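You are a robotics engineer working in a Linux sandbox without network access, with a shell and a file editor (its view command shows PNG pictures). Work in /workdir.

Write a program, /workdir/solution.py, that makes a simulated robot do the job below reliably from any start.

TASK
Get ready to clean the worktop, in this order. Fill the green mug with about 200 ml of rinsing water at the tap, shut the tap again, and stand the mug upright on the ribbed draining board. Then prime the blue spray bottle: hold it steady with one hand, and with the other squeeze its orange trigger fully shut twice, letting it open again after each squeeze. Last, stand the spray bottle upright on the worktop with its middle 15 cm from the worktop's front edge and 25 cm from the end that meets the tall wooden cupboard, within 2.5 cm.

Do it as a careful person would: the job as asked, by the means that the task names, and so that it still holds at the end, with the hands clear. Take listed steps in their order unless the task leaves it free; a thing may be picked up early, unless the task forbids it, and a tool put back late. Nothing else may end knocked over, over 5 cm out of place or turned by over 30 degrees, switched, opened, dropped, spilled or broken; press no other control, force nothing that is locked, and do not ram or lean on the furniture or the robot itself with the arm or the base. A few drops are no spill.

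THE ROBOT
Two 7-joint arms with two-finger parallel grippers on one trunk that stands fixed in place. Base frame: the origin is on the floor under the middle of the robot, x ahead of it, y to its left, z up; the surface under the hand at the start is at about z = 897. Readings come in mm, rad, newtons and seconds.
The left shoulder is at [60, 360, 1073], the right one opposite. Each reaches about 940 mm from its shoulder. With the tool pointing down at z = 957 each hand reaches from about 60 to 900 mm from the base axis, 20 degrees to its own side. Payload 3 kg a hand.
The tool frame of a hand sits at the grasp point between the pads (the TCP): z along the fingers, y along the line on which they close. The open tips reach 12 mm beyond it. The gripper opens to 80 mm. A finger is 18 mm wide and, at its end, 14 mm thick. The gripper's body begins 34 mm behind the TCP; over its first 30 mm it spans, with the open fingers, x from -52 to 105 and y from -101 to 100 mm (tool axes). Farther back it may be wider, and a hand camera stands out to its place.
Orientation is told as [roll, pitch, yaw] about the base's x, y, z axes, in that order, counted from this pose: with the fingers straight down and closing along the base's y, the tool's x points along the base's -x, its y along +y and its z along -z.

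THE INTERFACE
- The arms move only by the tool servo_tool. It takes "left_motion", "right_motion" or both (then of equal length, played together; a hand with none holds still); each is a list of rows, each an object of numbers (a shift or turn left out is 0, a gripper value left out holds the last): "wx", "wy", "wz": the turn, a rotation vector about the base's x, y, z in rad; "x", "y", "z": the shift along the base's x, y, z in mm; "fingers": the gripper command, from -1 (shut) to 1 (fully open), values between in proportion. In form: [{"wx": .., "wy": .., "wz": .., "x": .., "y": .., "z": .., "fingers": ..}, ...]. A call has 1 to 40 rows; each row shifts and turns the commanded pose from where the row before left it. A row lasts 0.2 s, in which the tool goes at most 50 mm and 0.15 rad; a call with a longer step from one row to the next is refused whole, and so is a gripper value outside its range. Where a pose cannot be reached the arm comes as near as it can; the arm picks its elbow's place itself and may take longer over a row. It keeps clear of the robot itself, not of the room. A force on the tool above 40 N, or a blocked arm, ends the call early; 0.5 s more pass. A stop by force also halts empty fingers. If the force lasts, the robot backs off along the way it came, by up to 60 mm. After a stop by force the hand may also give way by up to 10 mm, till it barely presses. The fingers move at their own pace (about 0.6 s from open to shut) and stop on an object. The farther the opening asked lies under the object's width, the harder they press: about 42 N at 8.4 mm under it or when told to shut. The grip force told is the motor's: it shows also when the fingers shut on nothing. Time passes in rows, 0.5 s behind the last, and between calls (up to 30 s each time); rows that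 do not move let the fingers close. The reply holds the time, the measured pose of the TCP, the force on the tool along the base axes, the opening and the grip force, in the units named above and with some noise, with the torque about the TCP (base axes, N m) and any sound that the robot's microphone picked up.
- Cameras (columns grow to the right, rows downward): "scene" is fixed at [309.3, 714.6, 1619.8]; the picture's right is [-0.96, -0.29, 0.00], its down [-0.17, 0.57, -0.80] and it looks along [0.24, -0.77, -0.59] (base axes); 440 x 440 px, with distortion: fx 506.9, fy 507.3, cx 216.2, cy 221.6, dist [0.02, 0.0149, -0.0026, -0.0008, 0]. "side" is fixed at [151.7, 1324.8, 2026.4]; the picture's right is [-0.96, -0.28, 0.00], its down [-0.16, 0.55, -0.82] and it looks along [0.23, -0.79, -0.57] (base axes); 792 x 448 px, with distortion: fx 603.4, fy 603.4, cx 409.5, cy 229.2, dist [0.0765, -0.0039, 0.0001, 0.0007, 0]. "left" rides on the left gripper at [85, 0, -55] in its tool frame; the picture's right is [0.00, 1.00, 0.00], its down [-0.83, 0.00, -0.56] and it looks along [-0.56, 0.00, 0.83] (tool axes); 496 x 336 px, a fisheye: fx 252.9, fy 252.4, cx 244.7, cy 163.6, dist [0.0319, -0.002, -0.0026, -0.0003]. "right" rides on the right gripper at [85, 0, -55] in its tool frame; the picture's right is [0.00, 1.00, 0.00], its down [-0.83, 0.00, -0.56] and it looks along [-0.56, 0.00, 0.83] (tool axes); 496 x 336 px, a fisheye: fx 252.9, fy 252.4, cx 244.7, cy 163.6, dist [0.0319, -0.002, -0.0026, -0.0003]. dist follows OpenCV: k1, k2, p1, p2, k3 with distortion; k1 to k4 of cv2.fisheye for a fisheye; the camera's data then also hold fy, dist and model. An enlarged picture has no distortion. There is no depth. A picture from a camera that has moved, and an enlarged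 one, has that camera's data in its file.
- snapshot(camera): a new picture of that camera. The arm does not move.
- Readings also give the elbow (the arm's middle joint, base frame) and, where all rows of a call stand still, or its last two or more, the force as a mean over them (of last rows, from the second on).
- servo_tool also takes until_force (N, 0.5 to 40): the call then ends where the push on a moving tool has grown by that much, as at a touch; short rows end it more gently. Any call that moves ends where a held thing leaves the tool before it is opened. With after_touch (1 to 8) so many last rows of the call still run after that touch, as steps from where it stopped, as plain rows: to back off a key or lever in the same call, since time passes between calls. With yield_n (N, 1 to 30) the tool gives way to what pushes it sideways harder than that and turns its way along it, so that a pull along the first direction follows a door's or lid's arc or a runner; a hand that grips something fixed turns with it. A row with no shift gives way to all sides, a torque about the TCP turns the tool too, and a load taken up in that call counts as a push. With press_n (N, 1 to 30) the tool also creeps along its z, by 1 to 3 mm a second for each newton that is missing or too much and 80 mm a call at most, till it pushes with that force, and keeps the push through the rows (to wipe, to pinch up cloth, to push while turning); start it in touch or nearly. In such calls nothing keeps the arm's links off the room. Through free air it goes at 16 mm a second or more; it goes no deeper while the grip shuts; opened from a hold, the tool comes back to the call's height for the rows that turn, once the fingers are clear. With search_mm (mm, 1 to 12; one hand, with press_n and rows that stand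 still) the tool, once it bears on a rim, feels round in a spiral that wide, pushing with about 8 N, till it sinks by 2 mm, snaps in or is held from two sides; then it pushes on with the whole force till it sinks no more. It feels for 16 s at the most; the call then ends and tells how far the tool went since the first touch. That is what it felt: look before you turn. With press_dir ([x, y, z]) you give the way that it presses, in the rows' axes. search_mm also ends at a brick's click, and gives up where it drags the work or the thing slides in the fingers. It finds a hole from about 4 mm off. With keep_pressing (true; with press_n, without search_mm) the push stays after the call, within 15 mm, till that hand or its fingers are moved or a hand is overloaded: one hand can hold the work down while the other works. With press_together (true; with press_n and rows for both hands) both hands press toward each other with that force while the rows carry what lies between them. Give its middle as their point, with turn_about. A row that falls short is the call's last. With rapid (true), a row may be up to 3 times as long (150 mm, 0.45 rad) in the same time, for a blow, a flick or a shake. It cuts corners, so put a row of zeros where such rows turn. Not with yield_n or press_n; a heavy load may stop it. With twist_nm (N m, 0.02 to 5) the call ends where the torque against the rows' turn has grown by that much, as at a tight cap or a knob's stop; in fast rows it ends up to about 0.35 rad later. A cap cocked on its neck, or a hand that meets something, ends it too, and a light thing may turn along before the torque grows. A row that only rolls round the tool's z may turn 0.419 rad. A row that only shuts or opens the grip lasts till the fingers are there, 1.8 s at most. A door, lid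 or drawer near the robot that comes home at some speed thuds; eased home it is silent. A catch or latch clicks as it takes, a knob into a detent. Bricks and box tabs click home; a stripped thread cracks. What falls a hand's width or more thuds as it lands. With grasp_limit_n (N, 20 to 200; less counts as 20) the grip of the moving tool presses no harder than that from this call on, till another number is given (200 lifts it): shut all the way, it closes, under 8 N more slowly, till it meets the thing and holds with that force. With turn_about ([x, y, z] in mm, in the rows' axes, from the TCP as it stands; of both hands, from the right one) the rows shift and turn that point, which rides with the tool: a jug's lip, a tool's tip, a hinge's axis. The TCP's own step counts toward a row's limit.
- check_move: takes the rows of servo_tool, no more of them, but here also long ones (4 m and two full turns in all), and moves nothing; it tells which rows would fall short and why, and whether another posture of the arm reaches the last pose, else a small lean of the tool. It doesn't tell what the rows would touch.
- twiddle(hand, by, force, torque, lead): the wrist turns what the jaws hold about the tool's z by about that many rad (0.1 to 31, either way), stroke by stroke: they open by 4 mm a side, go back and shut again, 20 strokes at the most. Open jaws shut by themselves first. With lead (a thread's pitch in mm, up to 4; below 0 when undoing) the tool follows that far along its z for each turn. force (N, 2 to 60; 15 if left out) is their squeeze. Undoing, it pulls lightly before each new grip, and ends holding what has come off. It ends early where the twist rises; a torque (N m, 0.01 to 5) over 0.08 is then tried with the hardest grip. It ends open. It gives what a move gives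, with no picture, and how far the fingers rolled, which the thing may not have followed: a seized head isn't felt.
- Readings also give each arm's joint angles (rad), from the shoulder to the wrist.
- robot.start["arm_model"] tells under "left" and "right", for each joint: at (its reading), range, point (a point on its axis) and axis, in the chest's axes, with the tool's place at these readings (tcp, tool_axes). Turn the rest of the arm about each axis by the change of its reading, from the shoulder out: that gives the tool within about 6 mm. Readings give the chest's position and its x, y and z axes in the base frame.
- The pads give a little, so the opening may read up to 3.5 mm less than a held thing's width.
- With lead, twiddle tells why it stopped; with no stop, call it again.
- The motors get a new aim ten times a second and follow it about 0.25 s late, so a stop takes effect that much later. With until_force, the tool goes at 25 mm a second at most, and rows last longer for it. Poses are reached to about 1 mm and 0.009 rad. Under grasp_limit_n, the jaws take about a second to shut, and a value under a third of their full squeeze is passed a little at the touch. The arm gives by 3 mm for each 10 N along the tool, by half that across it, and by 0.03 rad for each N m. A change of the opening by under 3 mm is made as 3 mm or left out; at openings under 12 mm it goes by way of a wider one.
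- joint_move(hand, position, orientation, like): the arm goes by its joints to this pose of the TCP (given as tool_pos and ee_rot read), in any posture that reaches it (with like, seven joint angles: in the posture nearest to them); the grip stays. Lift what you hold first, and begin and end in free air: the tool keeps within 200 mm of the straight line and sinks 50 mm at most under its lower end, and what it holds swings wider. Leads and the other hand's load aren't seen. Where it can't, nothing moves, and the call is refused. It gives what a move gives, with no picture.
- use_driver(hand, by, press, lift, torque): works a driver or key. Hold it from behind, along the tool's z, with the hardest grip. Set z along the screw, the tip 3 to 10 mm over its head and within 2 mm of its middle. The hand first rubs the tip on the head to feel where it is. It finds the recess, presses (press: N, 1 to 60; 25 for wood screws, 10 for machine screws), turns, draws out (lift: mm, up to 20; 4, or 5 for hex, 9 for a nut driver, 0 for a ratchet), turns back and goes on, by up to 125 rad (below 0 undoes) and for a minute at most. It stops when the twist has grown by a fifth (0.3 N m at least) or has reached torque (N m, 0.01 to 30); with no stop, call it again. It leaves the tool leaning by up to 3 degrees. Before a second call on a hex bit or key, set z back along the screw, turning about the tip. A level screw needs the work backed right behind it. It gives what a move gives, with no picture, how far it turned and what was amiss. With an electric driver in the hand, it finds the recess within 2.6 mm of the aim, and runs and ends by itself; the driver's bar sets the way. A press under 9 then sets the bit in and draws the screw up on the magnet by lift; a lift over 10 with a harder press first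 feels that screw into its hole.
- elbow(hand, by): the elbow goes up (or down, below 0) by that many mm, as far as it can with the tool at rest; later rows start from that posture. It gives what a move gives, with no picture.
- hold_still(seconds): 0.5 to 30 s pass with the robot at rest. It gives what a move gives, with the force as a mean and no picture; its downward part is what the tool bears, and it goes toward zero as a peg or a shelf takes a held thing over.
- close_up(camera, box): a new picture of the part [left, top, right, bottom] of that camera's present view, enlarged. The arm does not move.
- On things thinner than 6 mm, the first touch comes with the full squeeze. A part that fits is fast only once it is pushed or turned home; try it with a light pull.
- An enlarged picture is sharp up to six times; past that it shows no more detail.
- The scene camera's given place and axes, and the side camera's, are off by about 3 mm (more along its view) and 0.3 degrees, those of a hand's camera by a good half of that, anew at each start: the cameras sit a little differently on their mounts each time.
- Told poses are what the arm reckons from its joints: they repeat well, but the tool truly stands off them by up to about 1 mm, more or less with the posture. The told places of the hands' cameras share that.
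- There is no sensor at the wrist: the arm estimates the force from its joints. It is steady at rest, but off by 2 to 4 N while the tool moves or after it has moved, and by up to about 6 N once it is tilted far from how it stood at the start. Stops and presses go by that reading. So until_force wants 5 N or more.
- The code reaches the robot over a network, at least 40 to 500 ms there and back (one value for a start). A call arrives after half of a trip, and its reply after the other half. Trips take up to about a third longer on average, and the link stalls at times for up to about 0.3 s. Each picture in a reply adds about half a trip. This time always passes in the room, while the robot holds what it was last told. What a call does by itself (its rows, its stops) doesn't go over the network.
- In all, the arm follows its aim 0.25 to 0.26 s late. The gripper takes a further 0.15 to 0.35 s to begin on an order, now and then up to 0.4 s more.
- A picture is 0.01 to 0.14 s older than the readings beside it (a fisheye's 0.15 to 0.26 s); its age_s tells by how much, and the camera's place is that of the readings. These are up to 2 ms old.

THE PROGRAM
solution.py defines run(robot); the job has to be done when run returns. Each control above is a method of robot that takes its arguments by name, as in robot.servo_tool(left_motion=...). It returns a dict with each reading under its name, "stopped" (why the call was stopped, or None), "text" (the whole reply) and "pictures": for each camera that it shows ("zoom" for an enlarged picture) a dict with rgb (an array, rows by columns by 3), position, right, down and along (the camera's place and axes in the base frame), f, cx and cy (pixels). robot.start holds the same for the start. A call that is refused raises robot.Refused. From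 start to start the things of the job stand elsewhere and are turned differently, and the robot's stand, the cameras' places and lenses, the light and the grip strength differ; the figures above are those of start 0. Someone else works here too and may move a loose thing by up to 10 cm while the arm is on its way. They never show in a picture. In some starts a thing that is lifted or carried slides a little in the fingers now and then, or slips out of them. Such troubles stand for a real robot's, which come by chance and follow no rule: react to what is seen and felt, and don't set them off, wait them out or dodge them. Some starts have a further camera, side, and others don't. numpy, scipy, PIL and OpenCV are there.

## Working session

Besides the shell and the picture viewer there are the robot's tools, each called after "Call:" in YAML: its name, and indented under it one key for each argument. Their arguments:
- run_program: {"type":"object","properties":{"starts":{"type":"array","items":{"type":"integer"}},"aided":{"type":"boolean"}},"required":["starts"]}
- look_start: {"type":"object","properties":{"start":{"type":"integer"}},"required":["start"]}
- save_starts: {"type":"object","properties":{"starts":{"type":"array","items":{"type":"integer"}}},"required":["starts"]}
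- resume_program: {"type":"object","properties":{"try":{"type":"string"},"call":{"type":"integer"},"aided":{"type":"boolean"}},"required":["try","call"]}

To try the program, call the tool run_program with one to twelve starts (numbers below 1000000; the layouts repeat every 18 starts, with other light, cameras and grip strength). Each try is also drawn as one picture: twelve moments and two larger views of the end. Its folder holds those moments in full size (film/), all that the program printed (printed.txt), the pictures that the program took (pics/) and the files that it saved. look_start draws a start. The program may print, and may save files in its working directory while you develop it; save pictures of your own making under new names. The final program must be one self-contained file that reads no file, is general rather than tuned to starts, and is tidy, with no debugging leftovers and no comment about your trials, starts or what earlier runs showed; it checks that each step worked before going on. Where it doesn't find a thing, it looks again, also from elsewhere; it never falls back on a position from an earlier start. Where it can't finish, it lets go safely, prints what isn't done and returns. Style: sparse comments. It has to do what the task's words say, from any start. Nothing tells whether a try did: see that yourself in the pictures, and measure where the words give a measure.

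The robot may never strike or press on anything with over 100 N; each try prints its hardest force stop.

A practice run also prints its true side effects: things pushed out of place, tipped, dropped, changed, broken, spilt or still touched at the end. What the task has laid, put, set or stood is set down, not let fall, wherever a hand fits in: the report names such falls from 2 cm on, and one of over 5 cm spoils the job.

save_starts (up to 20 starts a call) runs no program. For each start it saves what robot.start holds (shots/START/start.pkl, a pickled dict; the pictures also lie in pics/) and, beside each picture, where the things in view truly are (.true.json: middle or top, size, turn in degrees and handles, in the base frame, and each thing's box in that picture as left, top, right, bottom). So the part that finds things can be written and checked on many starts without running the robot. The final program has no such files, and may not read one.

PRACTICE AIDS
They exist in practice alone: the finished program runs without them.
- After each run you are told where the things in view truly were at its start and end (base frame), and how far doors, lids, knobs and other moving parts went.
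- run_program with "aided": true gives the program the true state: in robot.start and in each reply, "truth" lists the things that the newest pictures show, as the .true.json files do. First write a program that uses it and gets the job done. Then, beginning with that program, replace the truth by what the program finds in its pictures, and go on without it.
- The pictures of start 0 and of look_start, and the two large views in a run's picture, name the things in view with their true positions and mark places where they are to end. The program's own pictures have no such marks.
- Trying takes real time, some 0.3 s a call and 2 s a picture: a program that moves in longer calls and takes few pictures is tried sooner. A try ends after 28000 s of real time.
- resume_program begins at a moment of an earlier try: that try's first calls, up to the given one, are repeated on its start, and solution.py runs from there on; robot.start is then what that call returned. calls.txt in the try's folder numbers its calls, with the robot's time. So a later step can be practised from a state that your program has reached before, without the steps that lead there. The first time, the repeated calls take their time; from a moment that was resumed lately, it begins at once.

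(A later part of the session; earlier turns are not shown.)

```bash
cd /workdir; grep -v "rest w" runs/008_start0/log.txt | sed 's/ q\[[^]]*\]//; s/  */ /g' | cut -c1-170
```

```text
 camera_mount -> [ 85.4 -1.5 -56.3]
 camera_mount -> [ 84.4 0.6 -56.2]
survey
 #1 t4 l servo n15 p[ 330.1 380.5 1289.5] e0.7 w80.0 g0.1 F[ 1.2 -1.1 -2.6] 
 worktop (array([ 250.5, -551. , 0. ]), np.float64(0.28))
 #2 t7 r servo n6 p[ 389.3 -290.3 1320. ] e0.7 w80.0 g0.1 F[0.4 1. 0.7] 
 #4 snapshot r TRUTH mug [ 388.3 -220.1 947. ] h-123 t0 bot [ 489. 4.5 1035. ] h-90 t2 trig -0.0
 worktop (array([ 251. , -551.6, 0. ]), np.float64(0.46))
find_mug
 #5 t11 r servo n3 p[ 388.7 -290.6 1319.7] e0.4 w80.0 g0.0 F[-0.4 0.7 1.1] 
 approach -> opt(0.0,None) cpu0.0
 #7 snapshot r TRUTH mug [ 388.3 -220.1 947. ] h-123 t0 bot [ 489. 4.5 1035. ] h-90 t2 trig -0.0
 spot_of -> [ 360.7 -264.7 900. ]
 #8 close_up r TRUTH mug [ 388.3 -220.1 947. ] h-123 t0 bot [ 489. 4.5 1035. ] h-90 t2 trig -0.0
 fit_mug -> P([ 386.8 -220.7 901.4] h-123)
bring_bottle
take_bottle
find_bottle
 #9 t14 l servo n3 p[ 329.9 380.4 1289.7] e0.5 w80.0 g0.0 F[ 0.5 1.1 -0.9] 
 approach -> opt(0.0,None) cpu0.0
 #11 snapshot l TRUTH mug [ 388.3 -220.1 947. ] h-123 t0 bot [ 489. 4.5 1035. ] h-90 t2 trig -0.0
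 spot_of -> [502.7 -15.6 900. ]
 #12 t17 l servo n9 p[ 385.9 126.5 1292.3] e0.3 w80.0 g0.0 F[ 0.5 -0.5 -1.6] 
 approach -> opt(0.0,None) cpu0.0
 #14 close_up l TRUTH mug [ 388.3 -220.1 947. ] h-123 t0 bot [ 489. 4.5 1035. ] h-90 t2 trig -0.0
 match P([488.9 5.8 900. ] h-90) [9430, 8824, 1853, 1279]
 fit_bottle -> P([488.9 5.8 900. ] h-90)
 #15 t23 l servo n15 p[ 488.5 150. 1044.3] e0.8 w80.0 g0.0 F[-2.7 0.6 -2.4] 
 approach -> opt(2.0,-90.00000000000001) cpu0.5
 #17 close_up l TRUTH mug [ 388.3 -220.1 947. ] h-123 t0 bot [ 489. 4.5 1035. ] h-90 t2 trig -0.0
 match P([485. 0.3 900. ] h-98) [16200, 13605, 993, 378]
 fit_bottle -> None
! take_bottle: the spray bottle has been moved
let_go
 #18 t25 l servo n1 p[ 488.6 150. 1044.6] e0.5 w80.0 g0.1 F[-2.7 0.7 -2.1] 
 #19 t28 l servo n11 p[ 488.4 269.5 1090.1] e0.6 w80.0 g0.2 F[-2.1 0.3 -3.2] 
take_bottle
find_bottle
 #20 t30 l servo n10 p[ 329.6 380. 1290. ] e0.4 w80.0 g0.1 F[ 2.2 -0.6 -2.7] 
 approach -> opt(0.0,None) cpu0.0
 #22 snapshot l TRUTH mug [ 388.3 -220.1 947. ] h-123 t0 bot [ 489. 4.5 1035. ] h-90 t2 trig -0.0
 spot_of -> [502.7 -15.6 900. ]
 #23 t34 l servo n9 p[ 385.2 126. 1292.9] e0.8 w80.0 g0.0 F[-0.4 -0.3 -1.8] 
 approach -> opt(0.0,None) cpu0.0
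 #25 close_up l TRUTH mug [ 388.3 -220.1 947. ] h-123 t0 bot [ 489. 4.5 1035. ] h-90 t2 trig -0.0
 match P([489.4 5.3 900. ] h-92) [9422, 8869, 1941, 1279]
 fit_bottle -> P([489.4 5.3 900. ] h-92)
 #26 t39 l servo n15 p[ 493.8 149.7 1045. ] e0.5 w80.0 g0.0 F[-4. 2.2 0.1] 
 approach -> opt(2.0,-91.80000000000001) cpu0.5
 #28 close_up l TRUTH mug [ 388.3 -220.1 947. ] h-123 t0 bot [ 489. 4.5 1035. ] h-90 t2 trig -0.0
 match P([491.2 1.5 900. ] h-88) [16462, 13789, 1004, 349]
 fit_bottle -> None
! take_bottle: the spray bottle has been moved
let_go
 #29 t41 l servo n1 p[ 493.9 149.7 1045.1] e0.5 w80.0 g0.0 F[-3.5 2.3 -0.3] 
 #30 t44 l servo n11 p[ 497.8 269.4 1090.6] e0.6 w80.0 g0.1 F[-1.6 1.1 -2.3] 
take_bottle
find_bottle
 #31 t47 l servo n11 p[ 329.6 380.6 1290.4] e0.8 w80.0 g0.1 F[ 1.9 1.5 -3.6] 
 approach -> opt(0.0,None) cpu0.0
 #33 snapshot l TRUTH mug [ 388.3 -220.1 947. ] h-123 t0 bot [ 489. 4.5 1035. ] h-90 t2 trig -0.0
 spot_of -> [502.7 -15.6 900. ]
 #34 t51 l servo n9 p[ 384.9 126.7 1292.4] e1.0 w80.0 g0.0 F[ 0.7 1.2 -3.5] 
 approach -> opt(0.0,None) cpu0.0
 #36 close_up l TRUTH mug [ 388.3 -220.1 947. ] h-123 t0 bot [ 489. 4.5 1035. ] h-90 t2 trig -0.0
 match P([488.5 6.9 900. ] h-91) [9558, 8906, 1901, 1280]
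 fit_bottle -> P([488.5 6.9 900. ] h-91)
 #37 t56 l servo n15 p[ 489.8 151.6 1044.5] e1.0 w80.0 g0.0 F[-1.9 0.3 -1.1] 
 approach -> opt(2.0,-90.75000000000001) cpu0.5
 #39 close_up l TRUTH mug [ 388.3 -220.1 947. ] h-123 t0 bot [ 489. 4.5 1035. ] h-90 t2 trig -0.0
 match P([486.1 1.4 900. ] h-98) [16278, 13559, 993, 403]
 fit_bottle -> P([486.1 1.4 900. ] h-98)
 #40 t59 l servo n5 p[ 488.1 104.2 1027.2] e1.4 w80.0 g0.1 F[-2.3 0. -3.3] 
 #41 t63 l servo n18 p[ 486.5 32.2 1000. ] e1.7 w80.0 g0.1 F[-2.1 1.6 -2.5] 
 #42 t65 l servo n1 p[ 486.9 32.7 1000. ] e1.9 w54.6 g41.9 F[-3.1 0.2 -3.4] 
 #43 t71 l servo n28 p[ 457.8 385.1 1014.3] e1.5 w54.4 g41.8 F[-2.5 1.1 -9.3] 
 #44 t73 l servo n18 p[ 458.1 385.5 1011. ] e23.1 w54.4 g41.4 F[-3. 3.1 -6.2] stopped in row 6 (left hand): the force on the tool changed by as much as was asked; the com
 #45 t74 l servo n1 p[ 458.4 385. 1011.3] e0.7 w80.0 g0.2 F[-2.1 0.7 -2.5] 
 #46 t75 l servo n2 p[ 458.2 384.2 1000.6] e0.8 w80.0 g0.0 F[-4.5 4.7 0.2] 
 #47 t77 l servo n1 p[ 458.8 383.6 1000.6] e0.7 w55.0 g42.0 F[-3. 1.4 0.9] 
find_tap
 #48 t80 r servo n13 p[ 767.2 -198.3 1177.8] e0.7 w80.0 g0.0 F[-0.4 0.6 1.5] 
 approach -> opt(0.0,None) cpu0.0
 #50 close_up r TRUTH mug [ 388.3 -220.1 947. ] h-123 t0 bot [ 458.9 367.5 1035. ] h-89 t0 lev -0.0 dome 0.0 trig -0.0
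 #51 t83 r servo n6 p[ 737.2 -148. 1178.1] e0.2 w80.0 g0.1 F[-0.5 -0.1 1.2] 
 approach -> opt(0.0,None) cpu0.0
 #53 close_up r TRUTH mug [ 388.3 -220.1 947. ] h-123 t0 bot [ 458.9 367.5 1035. ] h-89 t0 lev -0.0 dome 0.0 trig -0.0
 swing_of -> 39.5
 swing_of -> 6.0
find_mug
 #54 t87 r servo n11 p[ 403.8 -221.5 1242.6] e0.4 w80.0 g0.0 F[-1.7 0.4 0.2] 
 approach -> opt(0.0,None) cpu0.0
 #56 close_up r TRUTH mug [ 388.3 -220.1 947. ] h-123 t0 bot [ 458.9 367.5 1035. ] h-89 t0 trig -0.0
 fit_mug -> P([ 387.3 -220.3 901.9] h-123)
carry_mug
 #57 t93 r servo n16 p[ 472.6 -272.2 1085.1] e1.4 w35.7 g0.1 F[-2.1 -0.2 -0.1] 
 approach -> opt(1.0,(np.float64(102.46226703396016), array([ 754.4, -234.2, 756. ]), np.float64(42.46226703396015))) cpu0.4
 #59 close_up r TRUTH mug [ 388.3 -220.1 947. ] h-123 t0 bot [ 458.9 367.5 1035. ] h-89 t0 trig -0.0
 fit_mug -> P([ 387.8 -221. 900.3] h-120)
 #60 t96 r servo n6 p[ 426.1 -223. 1019.1] e1.2 w35.7 g0.1 F[-1.5 0. 0.2] 
 #61 t99 r servo n10 p[ 423.9 -212.2 980.6] e1.1 w35.7 g0.1 F[-2.8 -0.1 0.7] 
 #62 t100 r servo n1 p[ 423.8 -212.2 980.6] e1.0 w0.0 g33.3 F[-3. -0.1 0.8] 
! carry_mug: the fingers missed the mug's wall
let_go
 #63 t101 r servo n1 p[ 423.8 -212.3 980.7] e0.9 w35.9 g0.1 F[-2.9 -0.2 0.8] 
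 #64 t103 r servo n5 p[ 428.1 -232.8 1020.2] e1.1 w35.9 g0.1 F[-2.1 0.6 0.1] 
find_mug
 #65 t107 r servo n16 p[ 405.1 -219.7 1241.6] e1.5 w80.0 g0.0 F[-2.1 0.5 0.8] 
 approach -> opt(0.0,None) cpu0.0
 #67 close_up r TRUTH mug [ 396.5 -296.5 947. ] h-120 t0 bot [ 458.9 367.5 1035. ] h-89 t0 trig -0.0
 fit_mug -> None
 #68 t110 r servo n5 p[ 389.6 -289.5 1319.3] e1.4 w80.0 g0.0 F[-0.7 0.1 -0.3] 
 approach -> opt(0.0,None) cpu0.0
 #70 snapshot r TRUTH mug [ 396.5 -296.5 947. ] h-120 t0 bot [ 458.9 368.5 1035. ] h-89 t0 trig -0.0
 spot_of -> [ 369.4 -344.6 900. ]
 #71 close_up r TRUTH mug [ 396.5 -296.5 947. ] h-120 t0 bot [ 458.9 367.5 1035. ] h-89 t0 trig -0.0
 fit_mug -> P([ 395.4 -296.7 901.3] h-120)
carry_mug
 #72 t115 r servo n16 p[ 480.6 -347.8 1084.9] e2.1 w35.7 g0.0 F[-2. -0.1 0.4] 
 approach -> opt(1.0,(np.float64(102.46226703396016), array([ 754.4, -234.2, 756. ]), np.float64(42.46226703396015))) cpu0.5
 #74 close_up r TRUTH mug [ 396.5 -296.5 947. ] h-120 t0 bot [ 458.9 368.5 1035. ] h-89 t0 trig -0.0
 fit_mug -> P([ 396.2 -297.2 900.4] h-117)
 #75 t118 r servo n6 p[ 434.8 -298.2 1018.1] e2.7 w35.7 g0.0 F[-1.1 0.1 0. ] 
 #76 t121 r servo n10 p[ 432. -287.3 980. ] e2.2 w35.7 g0.1 F[-2. 0.5 0.4] 
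 #77 t122 r servo n1 p[ 431.9 -287.1 980.3] e2.3 w5.9 g41.7 F[-2.2 1.4 2. ] 
 #78 t128 r servo n29 p[ 759.7 -345.5 1004.3] e152.3 w5.9 g42.0 F[-1.6 1. -2.9] 
 #79 t133 r servo n20 p[ 781.7 -259.1 850.8] e3.6 w5.9 g42.0 F[-2.4 -0.1 -3.4] 
 #80 t136 r servo n19 p[ 781.8 -260.2 836.5] e11.9 w5.9 g42.5 F[-2. 0.1 -2.1] stopped in row 14 (right hand): the force on the tool changed by as much as was asked; the c
 #81 t138 r servo n1 p[ 781.5 -259.1 836.7] e1.2 w35.7 g0.2 F[-1.6 1.1 0.1] 
 #82 t141 r servo n12 p[ 750.2 -333.6 942.8] e1.3 w35.7 g0.1 F[-0.8 -1.1 -0.5] 
find_mug
 #83 t143 r servo n7 p[ 650.2 -253.1 1075.6] e1.3 w79.6 g0.1 F[-0.8 -0.4 -0.5] 
 approach -> opt(0.0,None) cpu0.0
 #85 close_up r TRUTH mug [ 760.9 -232.7 803. ] h175 t0 bot [ 458.9 368.5 1035. ] h-89 t0 lev -0.0 dome 0.0 trig -0.0
 fit_mug -> P([ 758.7 -232.1 756.4] h-180)
 water_in -> 0.0
run_tap 3.9
 #86 t146 r servo n8 p[ 796.4 -94.8 1081.8] e0.9 w49.6 g0.0 F[-0.2 -0.7 0.8] 
 approach -> opt(0.0,None) cpu0.0
 #87 t149 r servo n13 p[ 839. -90.8 1047.9] e0.6 w49.6 g0.0 F[-0.5 0.5 -1. ] 
 #88 t151 r servo n1 p[ 838.9 -92.8 1047.9] e1.7 w19.1 g42.2 F[-1.1 -2.1 -1.4] 
 #89 t157 r servo n26 p[ 838.6 -93.2 1047.6] e4.8 w18.9 g42.0 F[ 2.4 -3.1 5.8] 
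 #90 t158 r servo n2 p[ 838.6 -92.9 1047.9] e2.3 w18.9 g41.7 F[ 1. -4.1 0.1] 
 #91 t159 r servo n1 p[ 838. -90.8 1046.5] e1.0 w50.0 g0.0 F[ 1.4 -0.4 0. ] 
 #92 t161 r servo n6 p[ 795.7 -95.1 1082.3] e1.0 w50.0 g0.1 F[ 1.2 -0.9 -1.2] 
find_mug
 #93 t163 r servo n8 p[ 655.5 -251.5 1075.3] e0.3 w80.0 g0.0 F[-1.3 -0.1 -0.1] 
 approach -> opt(0.0,None) cpu0.0
 #95 close_up r TRUTH mug [ 760.9 -232.7 803. ] h175 t0 bot [ 458.9 368.5 1035. ] h-89 t0 lev 0.0 dome -0.7 trig -0.0
 fit_mug -> P([ 759.1 -232.3 756.1] h-180)
 water_in -> 115.8
run_tap 2.7
 #96 t166 r servo n8 p[ 795.8 -95.2 1081.9] e0.7 w50.0 g0.0 F[-0.7 -0.3 -1. ] 
 approach -> opt(0.0,None) cpu0.0
 #97 t170 r servo n13 p[ 838.5 -91.6 1048.1] e1.0 w50.0 g0.1 F[-1.1 -0.7 -0.6] 
 #98 t171 r servo n1 p[ 838.3 -93.6 1047.9] e2.6 w18.9 g41.7 F[-3. -3. -0.8] 
 #99 t176 r servo n21 p[ 838.3 -93.3 1047.1] e4.3 w18.9 g42.0 F[ 2.4 -2.4 4.5] 
 #100 t177 r servo n2 p[ 838.3 -93.3 1047.5] e2.4 w18.9 g42.0 F[-0.2 -4.1 0.5] 
 #101 t178 r servo n1 p[ 837.6 -91.6 1046.5] e1.3 w50.0 g0.0 F[-0.9 -1.3 0.7] 
 #102 t180 r servo n6 p[ 795.5 -95.8 1081.4] e0.8 w50.0 g0.0 F[ 0.2 0.8 -0.2] 
find_mug
 #103 t182 r servo n8 p[ 655. -252.6 1075.8] e1.2 w80.0 g0.1 F[-0.8 0.4 0.6] 
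 approach -> opt(0.0,None) cpu0.0
 #105 close_up r TRUTH mug [ 760.9 -232.7 803. ] h175 t0 bot [ 458.9 368.5 1035. ] h-89 t0 lev 0.0 dome -0.3 trig -0.0
 fit_mug -> P([ 758.9 -232.2 756.5] h-180)
 water_in -> 200.9
check_tap_shut
find_mug
 #107 t191 r servo n3 p[ 655.2 -252.4 1075.8] e0.8 w80.0 g0.0 F[-0.9 0.4 0.5] 
 approach -> opt(0.0,None) cpu0.0
 #109 close_up r TRUTH mug [ 760.9 -232.7 803. ] h175 t0 bot [ 458.9 368.5 1035. ] h-89 t0 lev 0.0 dome -0.3 trig -0.0
 fit_mug -> P([ 758.9 -232.3 756.6] h-180)
 water_in -> 200.9
find_mug
 #110 t194 r servo n3 p[ 655.2 -252.4 1075.8] e0.7 w80.0 g0.2 F[-0.9 0.4 0.5] 
 approach -> opt(0.0,None) cpu0.0
 #112 close_up r TRUTH mug [ 760.9 -232.7 803. ] h175 t0 bot [ 458.9 367.5 1035. ] h-89 t0 lev 0.0 dome -0.3 trig -0.0
 fit_mug -> P([ 758.9 -232.3 756.5] h-180)
carry_mug
 #113 t197 r servo n7 p[ 754.8 -333. 941.6] e1.1 w35.9 g0.1 F[-0.7 0.7 1.3] 
 approach -> opt(0.0,(np.float64(42.46226703396015), array([755.6, 127.5, 892. ]), np.float64(40.46226703396015))) cpu0.2
 #115 close_up r TRUTH mug [ 760.9 -232.7 803. ] h175 t0 bot [ 458.9 368.5 1035. ] h-89 t0 lev 0.0 dome -0.3 trig -0.0
 fit_mug -> P([ 759.4 -233.1 756.3] h-180)
 #116 t200 r servo n6 p[ 774.7 -268.3 875.7] e1.5 w35.9 g0.1 F[-0.8 0.8 1.1] 
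 #117 t203 r servo n10 p[ 782.7 -261.6 837.6] e2.2 w35.9 g0.1 F[-0.2 0. 0.7] 
 #118 t204 r servo n1 p[ 782.4 -261.4 837.6] e2.2 w6.1 g42.1 F[ 0.3 -0.4 1.9] 
 #119 t212 r servo n33 p[ 646.1 -312.2 1005.5] e100.3 w6.1 g42.1 F[-1.8 -1.3 -4.4] 
 #120 t220 r servo n40 p[779.9 98.3 987.1] e1.8 w6.1 g42.7 F[-1.5 -0.5 -5. ] 
 #121 t223 r servo n19 p[779.7 98.1 976.6] e15.7 w6.1 g41.7 F[-0.5 -0.1 -0.4] stopped in row 12 (right hand): the force on the tool changed by as much as was asked; the c
 #122 t224 r servo n1 p[779.7 98.2 976.7] e0.1 w35.9 g0.0 F[0.1 0.5 0.6] 
 #123 t227 r servo n11 p[ 748.2 27.5 1077.5] e0.7 w35.9 g0.0 F[-0.2 0.6 1.1] 
find_mug
 #124 t229 r servo n7 p[ 652.6 108.1 1211.8] e0.5 w80.0 g0.1 F[-0.4 -0.6 -0.3] 
 approach -> opt(0.0,None) cpu0.0
 #126 close_up r TRUTH mug [759.9 124. 941. ] h174 t1 bot [ 458.9 368.5 1035. ] h-89 t0 lev 0.0 dome -0.3 trig -0.0
 fit_mug -> P([757.5 123.7 894.1] h174)
 water_in -> 202.9
 #127 t232 r joint n0 p[ 652.4 107.7 1211.4] e0.1 w80.0 g0.1 F[ 0.3 0.5 -0.4] 
 #128 t234 r joint n0 p[ 652.7 107.6 1211.3] e0.4 w80.0 g0.1 F[-0.5 -0.2 -0.4] 
 #129 t237 r servo n14 p[ 379. -250.3 1299.5] e0.7 w80.0 g0.0 F[-0.7 1. 0.5] 
 approach -> opt(0.0,None) cpu0.0
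bring_bottle
 #130 t243 l servo n26 p[ 465.8 52.7 1014.3] e1.0 w55.0 g41.6 F[-3. 0.1 -9.3] 
 #131 t246 l servo n18 p[ 466. 52.9 1000.4] e12.4 w55.0 g41.9 F[-1.9 1.2 -6.7] stopped in row 13 (left hand): the force on the tool changed by as much as was asked; the c
 #132 t248 l servo n1 p[ 466.1 52.8 1000.5] e0.2 w80.0 g0.0 F[-1.6 1. -2. ] 
 #133 t248 l servo n1 p[ 464.8 53.4 1000.5] e0.9 w80.0 g0.1 F[-2.2 0. 0.2] 
 #134 t250 l servo n1 p[ 465.1 53.5 1000.5] e0.7 w55.0 g42.1 F[-2.2 -1. 0.1] 
squeeze_twice
 #135 t256 r servo n28 p[ 371.6 29.5 1108.9] e0.6 w80.0 g0.0 F[ 0.5 -0.2 -1. ] 
 approach -> opt(0.0,None) cpu0.0
 #137 close_up r TRUTH mug [759.9 124. 941. ] h174 t1 bot [ 462.5 37.5 1035. ] h-99 t0 trig -0.0
 match P([462.6 37.1 899.3] h-100) [11446, 11030, 12457, 8350]
 #138 t262 r servo n19 p[ 456.9 22.3 1108.6] e0.3 w80.0 g0.2 F[1.5 1.3 1.4] 
 #139 t263 r servo n1 p[ 457.2 22. 1108.6] e0.5 w67.0 g0.1 F[1.3 1. 1.2] 
 #140 t264 r servo n4 p[ 458. 27.5 1108.6] e0.4 w52.5 g42.4 F[-0.5 -2. 0.3] 
 TEXT 1394.1]
right joints allow a turn about the tool's z of: [2.793, -2.618]
chest position: [-0.2, -0.2, 1073.0]
chest axes: [[1.0, 0.0, 0.0001], [0.0, 1.0, 0.0001], [-0.0001, -0.0001, 1.0]]
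heard: click
 #141 t265 r servo n1 p[ 457.9 27.6 1108.6] e0.4 w52.5 g41.4 F[ 0.1 -2.1 0.1] 
 #143 t268 r servo n2 p[ 456.4 22.4 1108.6] e0.6 w80.0 g0.0 F[ 0.6 0.8 -0.3] 
 #145 t270 r servo n1 p[ 456.3 22.3 1108.6] e0.7 w67.0 g0.1 F[ 0.6 0.8 -0.3] 
 #146 t272 r servo n4 p[ 458.1 27.6 1108.6] e0.4 w52.5 g42.0 F[ 0.5 -2.2 -0.6] 
 TEXT 83.9, -302.0, 1393.9]
right joints allow a turn about the tool's z of: [2.793, -2.618]
chest position: [-0.1, -0.1, 1073.0]
chest axes: [[1.0, 0.0, 0.0], [0.0, 1.0, 0.0], [0.0, 0.0, 1.0]]
heard: click
 #147 t272 r servo n1 p[ 458. 27.6 1108.5] e0.3 w52.5 g42.4 F[ 0.6 -2. -0.7] 
 #149 t275 r servo n2 p[ 456.7 22.5 1108.4] e0.3 w80.0 g0.0 F[ 0.2 0. -1.4] 
 #151 t282 r servo n23 p[ 328.2 37.8 1218.9] e0.5 w80.0 g0.0 F[ 0.5 0.6 -1.2] 
 #152 t285 r servo n13 p[ 309.3 -330.5 1360. ] e0.6 w80.0 g0.1 F[-0.4 2.5 0.3] 
 approach -> opt(0.0,None) cpu0.0
place_bottle
bring_bottle
 #153 t291 l servo n27 p[ 402.2 -277.3 1013.7] e1.4 w55.0 g41.8 F[-2.2 1.6 -8.8] 
 #154 t295 l servo n18 p[ 402.1 -277.6 1000.9] e13.0 w55.0 g41.7 F[-2.5 -0.1 -7. ] stopped in row 14 (left hand): the force on the tool changed by as much as was asked; t
 #155 t296 l servo n1 p[ 402.1 -277.7 1001. ] e0.1 w80.0 g0.1 F[-1.9 0.7 -1.6] 
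 #156 t297 l servo n1 p[ 400.8 -276.4 999.8] e0.4 w80.0 g0.1 F[-2.1 2.1 -2. ] 
let_go
 #157 t298 l servo n1 p[ 400.8 -276.4 999.8] e0.4 w80.0 g0.0 F[-3.4 1.5 -1.8] 
 #158 t301 l servo n11 p[ 411.2 -156.3 1045. ] e0.7 w80.0 g0.2 F[-2.3 -0.4 -1.5] 
 #160 close_up l TRUTH mug [759.9 124. 941. ] h174 t1 bot [ 400.2 -293.5 1035. ] h-94 t0 trig -0.0
 match P([ 403.4 -296.4 900. ] h-86) [17828, 16026, 1080, 300]
 fit_bottle -> None
find_bottle
 #161 t306 l servo n17 p[ 329.8 380.7 1289.4] e0.9 w80.0 g0.1 F[-1.4 -0.5 -2.7] 
 approach -> opt(0.0,None) cpu0.0
 #163 snapshot l TRUTH mug [759.9 124. 941. ] h174 t1 bot [ 400.2 -293.5 1035. ] h-94 t0 trig -0.0
 spot_of -> [ 400.7 -264.4 900. ]
 #164 t311 l servo n15 p[ 283. -122.5 1292.6] e0.8 w80.0 g0.0 F[ 0.1 1.3 -2.1] 
 approach -> opt(0.0,None) cpu0.0
 #166 close_up l TRUTH mug [759.9 124. 941. ] h174 t1 bot [ 400.2 -293.5 1035. ] h-94 t0 trig -0.0
 match P([ 401.6 -293.4 900. ] h-93) [8162, 7869, 1619, 1168]
 fit_bottle -> P([ 401.6 -293.4 900. ] h-93)
 #167 t316 l servo n15 p[ 329.7 380.5 1289.6] e0.7 w80.0 g0.0 F[ 0.3 0.9 -1.1] 
 approach -> opt(0.0,None) cpu0.0
```

View /workdir/runs/008_start0/film.png

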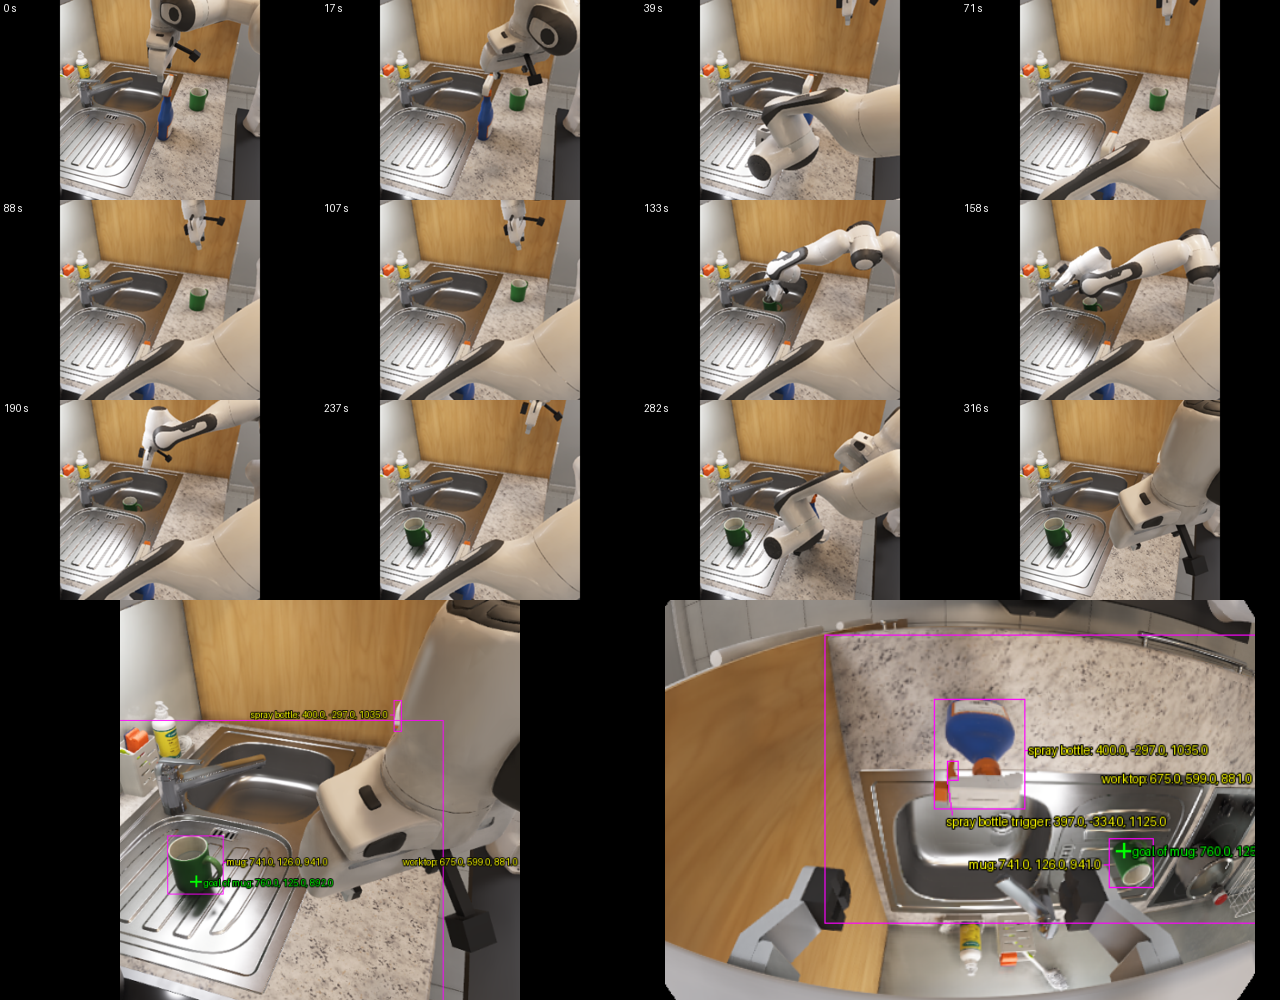

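```bash
cd /workdir; wc -l dev/*.py; cat dev/mk.sh; cat dev/p1.py dev/p2a.py
```

```text
   97 dev/base.py
   26 dev/e1.py
   18 dev/e2.py
   27 dev/e3.py
   20 dev/e4.py
   24 dev/e5.py
   97 dev/fake.py
   54 dev/h.py
   38 dev/kin.py
    7 dev/ktruth.py
   42 dev/lib.py
    9 dev/mont.py
   12 dev/montage.py
  185 dev/p1.py
  136 dev/p2a.py
  146 dev/p2b.py
  222 dev/p3.py
  484 dev/p4.py
   27 dev/rect.py
    8 dev/truths.py
    9 dev/truths2.py
 1688 total
#!/bin/bash
cat /workdir/dev/p[0-9]*.py "$@" > /workdir/solution.py
"""Fill the mug at the tap and stand it on the drainer, prime the spray bottle and put it in its place.

Lengths are in mm. Fittings are given in the worktop's frame: u from its front edge, v from the cupboard.
"""
from collections import namedtuple

import cv2
import numpy as np
from scipy.optimize import least_squares
from scipy.spatial.transform import Rotation

UP = np.array([0.0, 0.0, 1.0])
TOOL_DOWN = np.diag([-1.0, 1.0, -1.0])

TOP, BASIN_FLOOR, DRAINER_TOP = 900.0, 756.0, 892.0
BASIN, BASIN_HALF = np.array([509.0, 259.0]), 183.5
DRAINER, DRAINER_HALF = np.array([510.0, 675.0]), np.array([130.0, 120.0])
TAP, LEVER_PIVOT_Z, LEVER_Z, LEVER_LENGTH, LEVER_WIDTH = (679.0, 464.0), 1019.0, 1046.0, 97.0, 19.0
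SPOUT_REACH, SPOUT_Z = 222.0, 984.0
BOTTLE_GOAL = (150.0, 250.0)
FURNITURE = np.array([
    [[-30, -600, 0], [900, 0, 2400]],       # tall cupboard
    [[350, 815, 1500], [900, 1320, 1630]],  # cooker hood
    [[505, 0, 1465], [900, 2400, 2400]],    # wall cupboards
    [[770, 0, 0], [900, 2400, 1140]],       # things along the wall
    [[320, 900, 0], [900, 1500, 930]],      # hob
    [[420, 870, 0], [900, 1500, 1070]],     # saucepan
], float)

MUG_HEIGHT, MUG_RING, MUG_BORE, MUG_DEPTH = 95.0, 38.1, 35.5, 91.0
WATER_ML, ML_PER_MM = 200.0, np.pi * MUG_BORE ** 2 / 1000

PINCH_OPENING, HOLD_HEIGHT, LEVER_LIFT = 36.0, 100.0, 8.0
SPOUT_OUTLINE = ([100, 19, 970], [228, 17, 988])
LEVER_OUTLINE = ([40, 9.5, 1045], [93, 9.5, 1046])

Pose = namedtuple("Pose", "p R")
Option = namedtuple("Option", "price free close loaded load choice", defaults=((), (), None, None))


class Failed(Exception):
    pass


# ---------------------------------------------------------------- geometry

def unit(v):
    return np.asarray(v, float) / np.linalg.norm(v)


def along(degrees):
    a = np.radians(degrees)
    return np.stack([np.cos(a), np.sin(a), np.zeros_like(a)], -1)


def wrap(degrees):
    return (degrees + 180) % 360 - 180


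def turn(vector):
    return cv2.Rodrigues(np.asarray(vector, float))[0]


def turn_between(Ra, Rb):
    return cv2.Rodrigues(Rb @ Ra.T)[0].ravel()


def spin(degrees):
    return turn(UP * np.radians(degrees))


def heading_of(vector):
    return np.degrees(np.arctan2(vector[1], vector[0]))


def lean_of(R):
    return np.degrees(np.arccos(np.clip(R[2, 2], -1, 1)))


def tool(heading, tilt=0.0, roll=0.0):
    """Fingers tilted from straight down toward a heading, and rolled about themselves (degrees)."""
    return spin(heading) @ turn([0, -np.radians(tilt), 0]) @ TOOL_DOWN @ spin(roll)


def shifted(pose, by):
    return Pose(pose.p + by, pose.R)


def at_height(p, z):
    return np.array([p[0], p[1], z])


def between(a, b, share):
    return Pose(a.p + (b.p - a.p) * share, turn(turn_between(a.R, b.R) * share) @ a.R)


def steps_between(a, b, shift, angle):
    return max(np.linalg.norm(b.p - a.p) / shift, np.linalg.norm(turn_between(a.R, b.R)) / angle)


def placed(points, pose):
    return np.asarray(points, float) @ pose.R.T + pose.p


def relative(points, pose):
    return (np.asarray(points, float) - pose.p) @ pose.R


def placed_balls(balls, pose):
    balls = np.asarray(balls, float)
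    return np.column_stack([placed(balls[:, :3], pose), balls[:, 3]])


def ball_chain(a, b, radius, count):
    return np.column_stack([np.linspace(a, b, count), np.full(count, radius)])


LEFT_REST = Pose(np.array([330.0, 380.0, 1290.0]), tool(-50, 15))
MUG_BALLS = np.array([[0, 0, 62, 43], [0, 0, 45, 41], [59, 0, 68, 21], [57, 0, 42, 21]], float)
BOTTLE_BALLS = np.vstack([
    ball_chain([23, 0, 32], [23, 0, 100], 31, 4), ball_chain([-23, 0, 32], [-23, 0, 100], 31, 4),
    [[0, 0, 130, 38], [0, 0, 160, 25], [0, 0, 188, 16], [0, 0, 216, 19], [-33, 0, 237, 14]],
    ball_chain([-22, 0, 253], [50, 0, 257], 18, 6), ball_chain([42, 0, 206], [40, 0, 235], 10, 3)])
MAST_BALLS = ball_chain([-40, 0, 760], [-40, 0, 1720], 70, 13)
HAND_BALLS = np.vstack(
    [ball_chain([0, -84, z], [0, 84, z], 20, 8) for z in (-53, -75, -97)]
    + [ball_chain([0, 0, -135], [0, 0, -215], 47, 3),
       [[-42, 0, -54, 20], [-42, 0, -72, 20], [91, 0, -66, 24], [55, 0, -83, 16],
        [-12, 66, -130, 29], [-12, -66, -130, 29]]])


class Worktop:
    """The worktop's frame, the turn of the tap's two arms, and the free space above."""

    def __init__(self, x, y, yaw):
        self.frame = Pose(np.array([x, y, 0.0]), spin(yaw))
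        self.yaw = yaw
        self.spout = self.lever = None

    def at(self, u, v, z=TOP):
        return placed([u, v, z], self.frame)

    def local(self, points):
        return relative(points, self.frame)

    def inside_basin(self, points):
        offset = self.local(points)[..., :2] - BASIN
        return BASIN_HALF - (offset ** 4).sum(-1) ** 0.25

    def inside_drainer(self, point):
        return (DRAINER_HALF - np.abs(self.local(point)[:2] - DRAINER)).min()

    def floor_under(self, point):
        if self.inside_basin(point) > 0:
            return BASIN_FLOOR
        return DRAINER_TOP if self.inside_drainer(point) > -15 else TOP

    def outlet(self):
        return self.at(*TAP, SPOUT_Z) - SPOUT_REACH * along(self.spout)

    def under_outlet(self):
        """Where the mug catches the stream and leaves the hand room beside the spout."""
        return at_height(self.outlet() + 11 * along(self.spout - 132), BASIN_FLOOR)

    def tap_balls(self):
        balls = [ball_chain(self.at(*TAP, 910), self.at(*TAP, 1018), 28, 6)]
        if self.spout is not None:
            balls.append(ball_chain(self.at(*TAP, 962), self.outlet(), 20, 20))
        return np.vstack(balls)

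    def distance(self, points):
        q = self.local(points)
        outside = np.maximum(FURNITURE[:, 0] - q[:, None], q[:, None] - FURNITURE[:, 1])
        furniture = np.linalg.norm(np.maximum(outside, 0), axis=-1).min(1)
        depth = TOP - q[:, 2]
        basin = np.minimum(self.inside_basin(points) - 0.12 * np.maximum(depth, 0), q[:, 2] - BASIN_FLOOR)
        counter = np.hypot(np.maximum(-depth, 0), np.maximum(basin, -q[:, 0]).clip(0))
        return np.minimum(furniture, np.minimum(counter, np.maximum(q[:, 2] - BASIN_FLOOR, -q[:, 0])))


def gap_between(balls, others):
    if len(others) == 0:
        return np.inf
    apart = np.linalg.norm(balls[:, None, :3] - others[None, :, :3], axis=-1)
    return (apart - balls[:, None, 3] - others[None, :, 3]).min()


# ---------------------------------------------------------------- pictures

def square_grid(middle, reach, step):
    offsets = np.arange(-reach, reach + step / 2, step)
    return middle + np.stack(np.meshgrid(offsets, offsets, 0.0), -1).reshape(-1, 3)


class View:
    """A picture of a hand's camera, whole (fisheye) or enlarged (pinhole)."""

    def __init__(self, picture):
        self.rgb = np.asarray(picture["rgb"], np.float32)
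        self.position = np.array(picture["position"], float)
        self.axes = np.array([picture[name] for name in ("right", "down", "along")], float)
        self.focal = np.array([picture["f"], picture.get("fy", picture["f"])])
        self.centre = np.array([picture["cx"], picture["cy"]])
        self.size = np.array(self.rgb.shape[1::-1])
        self.fisheye = np.r_[picture["dist"][::-1], 1] if picture.get("model") == "fisheye" else None

    def project(self, points):
        q = (np.asarray(points, float) - self.position) @ self.axes.T
        if self.fisheye is None:
            scale = 1 / np.maximum(q[..., 2], 1.0)
        else:
            off_axis = np.maximum(np.hypot(q[..., 0], q[..., 1]), 1e-9)
            angle = np.arctan2(off_axis, q[..., 2]).clip(0, 1.6)
            scale = angle * np.polyval(self.fisheye, angle ** 2) / off_axis
        return self.centre + self.focal * q[..., :2] * scale[..., None]

    def ray(self, pixel):
        q = (np.asarray(pixel, float) - self.centre) / self.focal
        if self.fisheye is None:
            return unit(np.r_[q, 1] @ self.axes)
        angle = radius = max(np.linalg.norm(q), 1e-9)
        for _ in range(8):
            angle = radius / np.polyval(self.fisheye, angle ** 2)
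        return np.r_[q * np.sin(angle) / radius, np.cos(angle)] @ self.axes

    def on_level(self, pixel, z):
        ray = self.ray(pixel)
        return self.position + ray * (z - self.position[2]) / ray[2]

    def shows(self, points, margin=2):
        pixels = self.project(points)
        return ((pixels > margin) & (pixels < self.size - 1 - margin)).all(-1)

    def sample(self, image, points):
        pixels = self.project(points).astype(np.float32)
        return cv2.remap(image, pixels[..., 0], pixels[..., 1], cv2.INTER_LINEAR, borderMode=cv2.BORDER_REPLICATE)

    def box_around(self, point, radius):
        half = min(self.focal[0] * radius / np.linalg.norm(point - self.position), self.size[1] / 2 - 1)
        middle = self.project(point).clip(half, self.size - half)
        return [int(edge) for edge in (*(middle - half), *(middle + half))]

    def channels(self):
        return np.moveaxis(np.log(cv2.GaussianBlur(self.rgb, (0, 0), 0.7) + 6), -1, 0)


def camera_mount(view, pose, opening):
    """Where the camera sits in the tool's frame, told by the edges of the two black finger pads."""
    brightness, pull, across = view.channels().mean(0), np.zeros(3), np.zeros((3, 3))
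    told = relative(view.position, pose)
    for side in (-1, 1):
        edge = np.array([9.0, side * (opening / 2 + 9), 2.4])
        outward, forward = np.meshgrid(np.arange(-14, 14.1, 0.2), np.arange(-16, 16.1, 0.2))
        spots = edge + np.stack([0 * outward, side * outward, forward], -1)
        patch = view.sample(brightness, placed(spots, pose))
        step = (np.roll(patch, -5, 1) - np.roll(patch, 5, 1)).clip(0, 1.0)
        band = cv2.blur(patch, (15, 1))
        step = np.minimum(step, np.roll(band, -14, 1) - np.roll(band, 14, 1) + 0.3)
        score = cv2.GaussianBlur(cv2.blur(step, (1, 77)), (0, 0), 2)[40:-40, 25:-25]
        ray = unit(spots[40:-40, 25:-25][np.unravel_index(score.argmax(), score.shape)] - told)
        across += np.eye(3) - np.outer(ray, ray)
        pull += edge - ray * (ray @ edge)
    mount = np.linalg.solve(across, pull)
    return mount if np.linalg.norm(mount - told) < 14 else told


def edge_line(a, b, normal, count):
    return np.column_stack([np.linspace(a, b, count), np.full(count, TOP), np.tile([*normal, 0], (count, 1))])


# Points on the sink's front, right and back edges, the cupboard and the front edge; normals face the brighter side.
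EDGES = np.vstack([
    edge_line([267, 45], [267, 600], [-1, 0], 20), edge_line([290, 20], [680, 20], [0, -1], 14),
    edge_line([763, 60], [763, 300], [1, 0], 6), edge_line([25, -1], [520, -1], [0, 1], 14),
    edge_line([1, 40], [1, 520], [1, 0], 14)])


def find_worktop(view):
    red, _, blue = view.channels()
    brightness = 0.75 * blue + 0.25 * red
    points, normals = EDGES[:, :3], EDGES[:, 3:]

    def contrast(frame, offsets, width, slides):
        across, steps = (normals @ frame.R.T)[:, None], 0
        for slide in slides:
            spots = placed(points, frame)[:, None] + offsets + slide * np.cross(across, UP)
            steps += view.sample(brightness, spots + width * across) - view.sample(brightness, spots - width * across)
        return steps * view.shows(spots) / len(slides)

    grid = square_grid(np.array([275.0, -500.0, 0.0]), 200, 5)
    tries = [(contrast(Pose(np.zeros(3), spin(yaw)), grid, 5, [0]).clip(-0.1, 0.3).sum(0), yaw)
             for yaw in np.arange(-12, 13, 1.5)]
    scores, yaw = max(tries, key=lambda entry: entry[0].max())
    guess = np.r_[grid[scores.argmax(), :2], yaw]
    for reach in (10, 5):
        frame = Worktop(*guess).frame
        offsets = np.linspace(-reach, reach, 61)[:, None] * (normals @ frame.R.T)[:, None]
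        steps = contrast(frame, offsets, 2, np.arange(-12, 13, 3))
        best = steps.argmax(1)
        clear = (steps.max(1) > 0.08) & (best > 0) & (best < 60)
        if min(np.abs(normals[clear, :2]).sum(0)) < 8:
            return None
        seen = (placed(points, frame) + offsets[np.arange(len(points)), best])[clear]
        fit = least_squares(lambda x: ((Worktop(*x).local(seen) - points[clear]) * normals[clear]).sum(1),
                            guess, loss="soft_l1")
        guess = fit.x
    return Worktop(*guess) if (np.abs(fit.fun) < 3).sum() > 26 else None


def swing_of(views, worktop, outline, headings):
    """The heading at which an arm of the tap, given by two (out, half width, z) stations, fits the pictures' edges."""
    stations, scores = np.linspace(*outline, 30), np.ones(len(headings))
    for view in views:
        colours = np.stack(view.channels(), -1)
        for i, heading in enumerate(headings):
            middle = worktop.at(*TAP, 0) - stations[:, :1] * along(heading) + stations[:, 2:] * UP
            sides = np.array([1, -1])[:, None, None] * along(heading + 90)
            inner, outer = (view.sample(colours, middle + sides * (stations[:, 1:2] + by)) for by in (-1.5, 1.5))
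            steps = np.linalg.norm((inner - outer).reshape(2, 6, 5, 3).mean(2), axis=-1)
            scores[i] *= np.sqrt(steps.clip(0, 0.8)).mean(1).prod() ** (1 / len(views))
    return headings[scores.argmax()] if scores.max() > 0.25 else None
```

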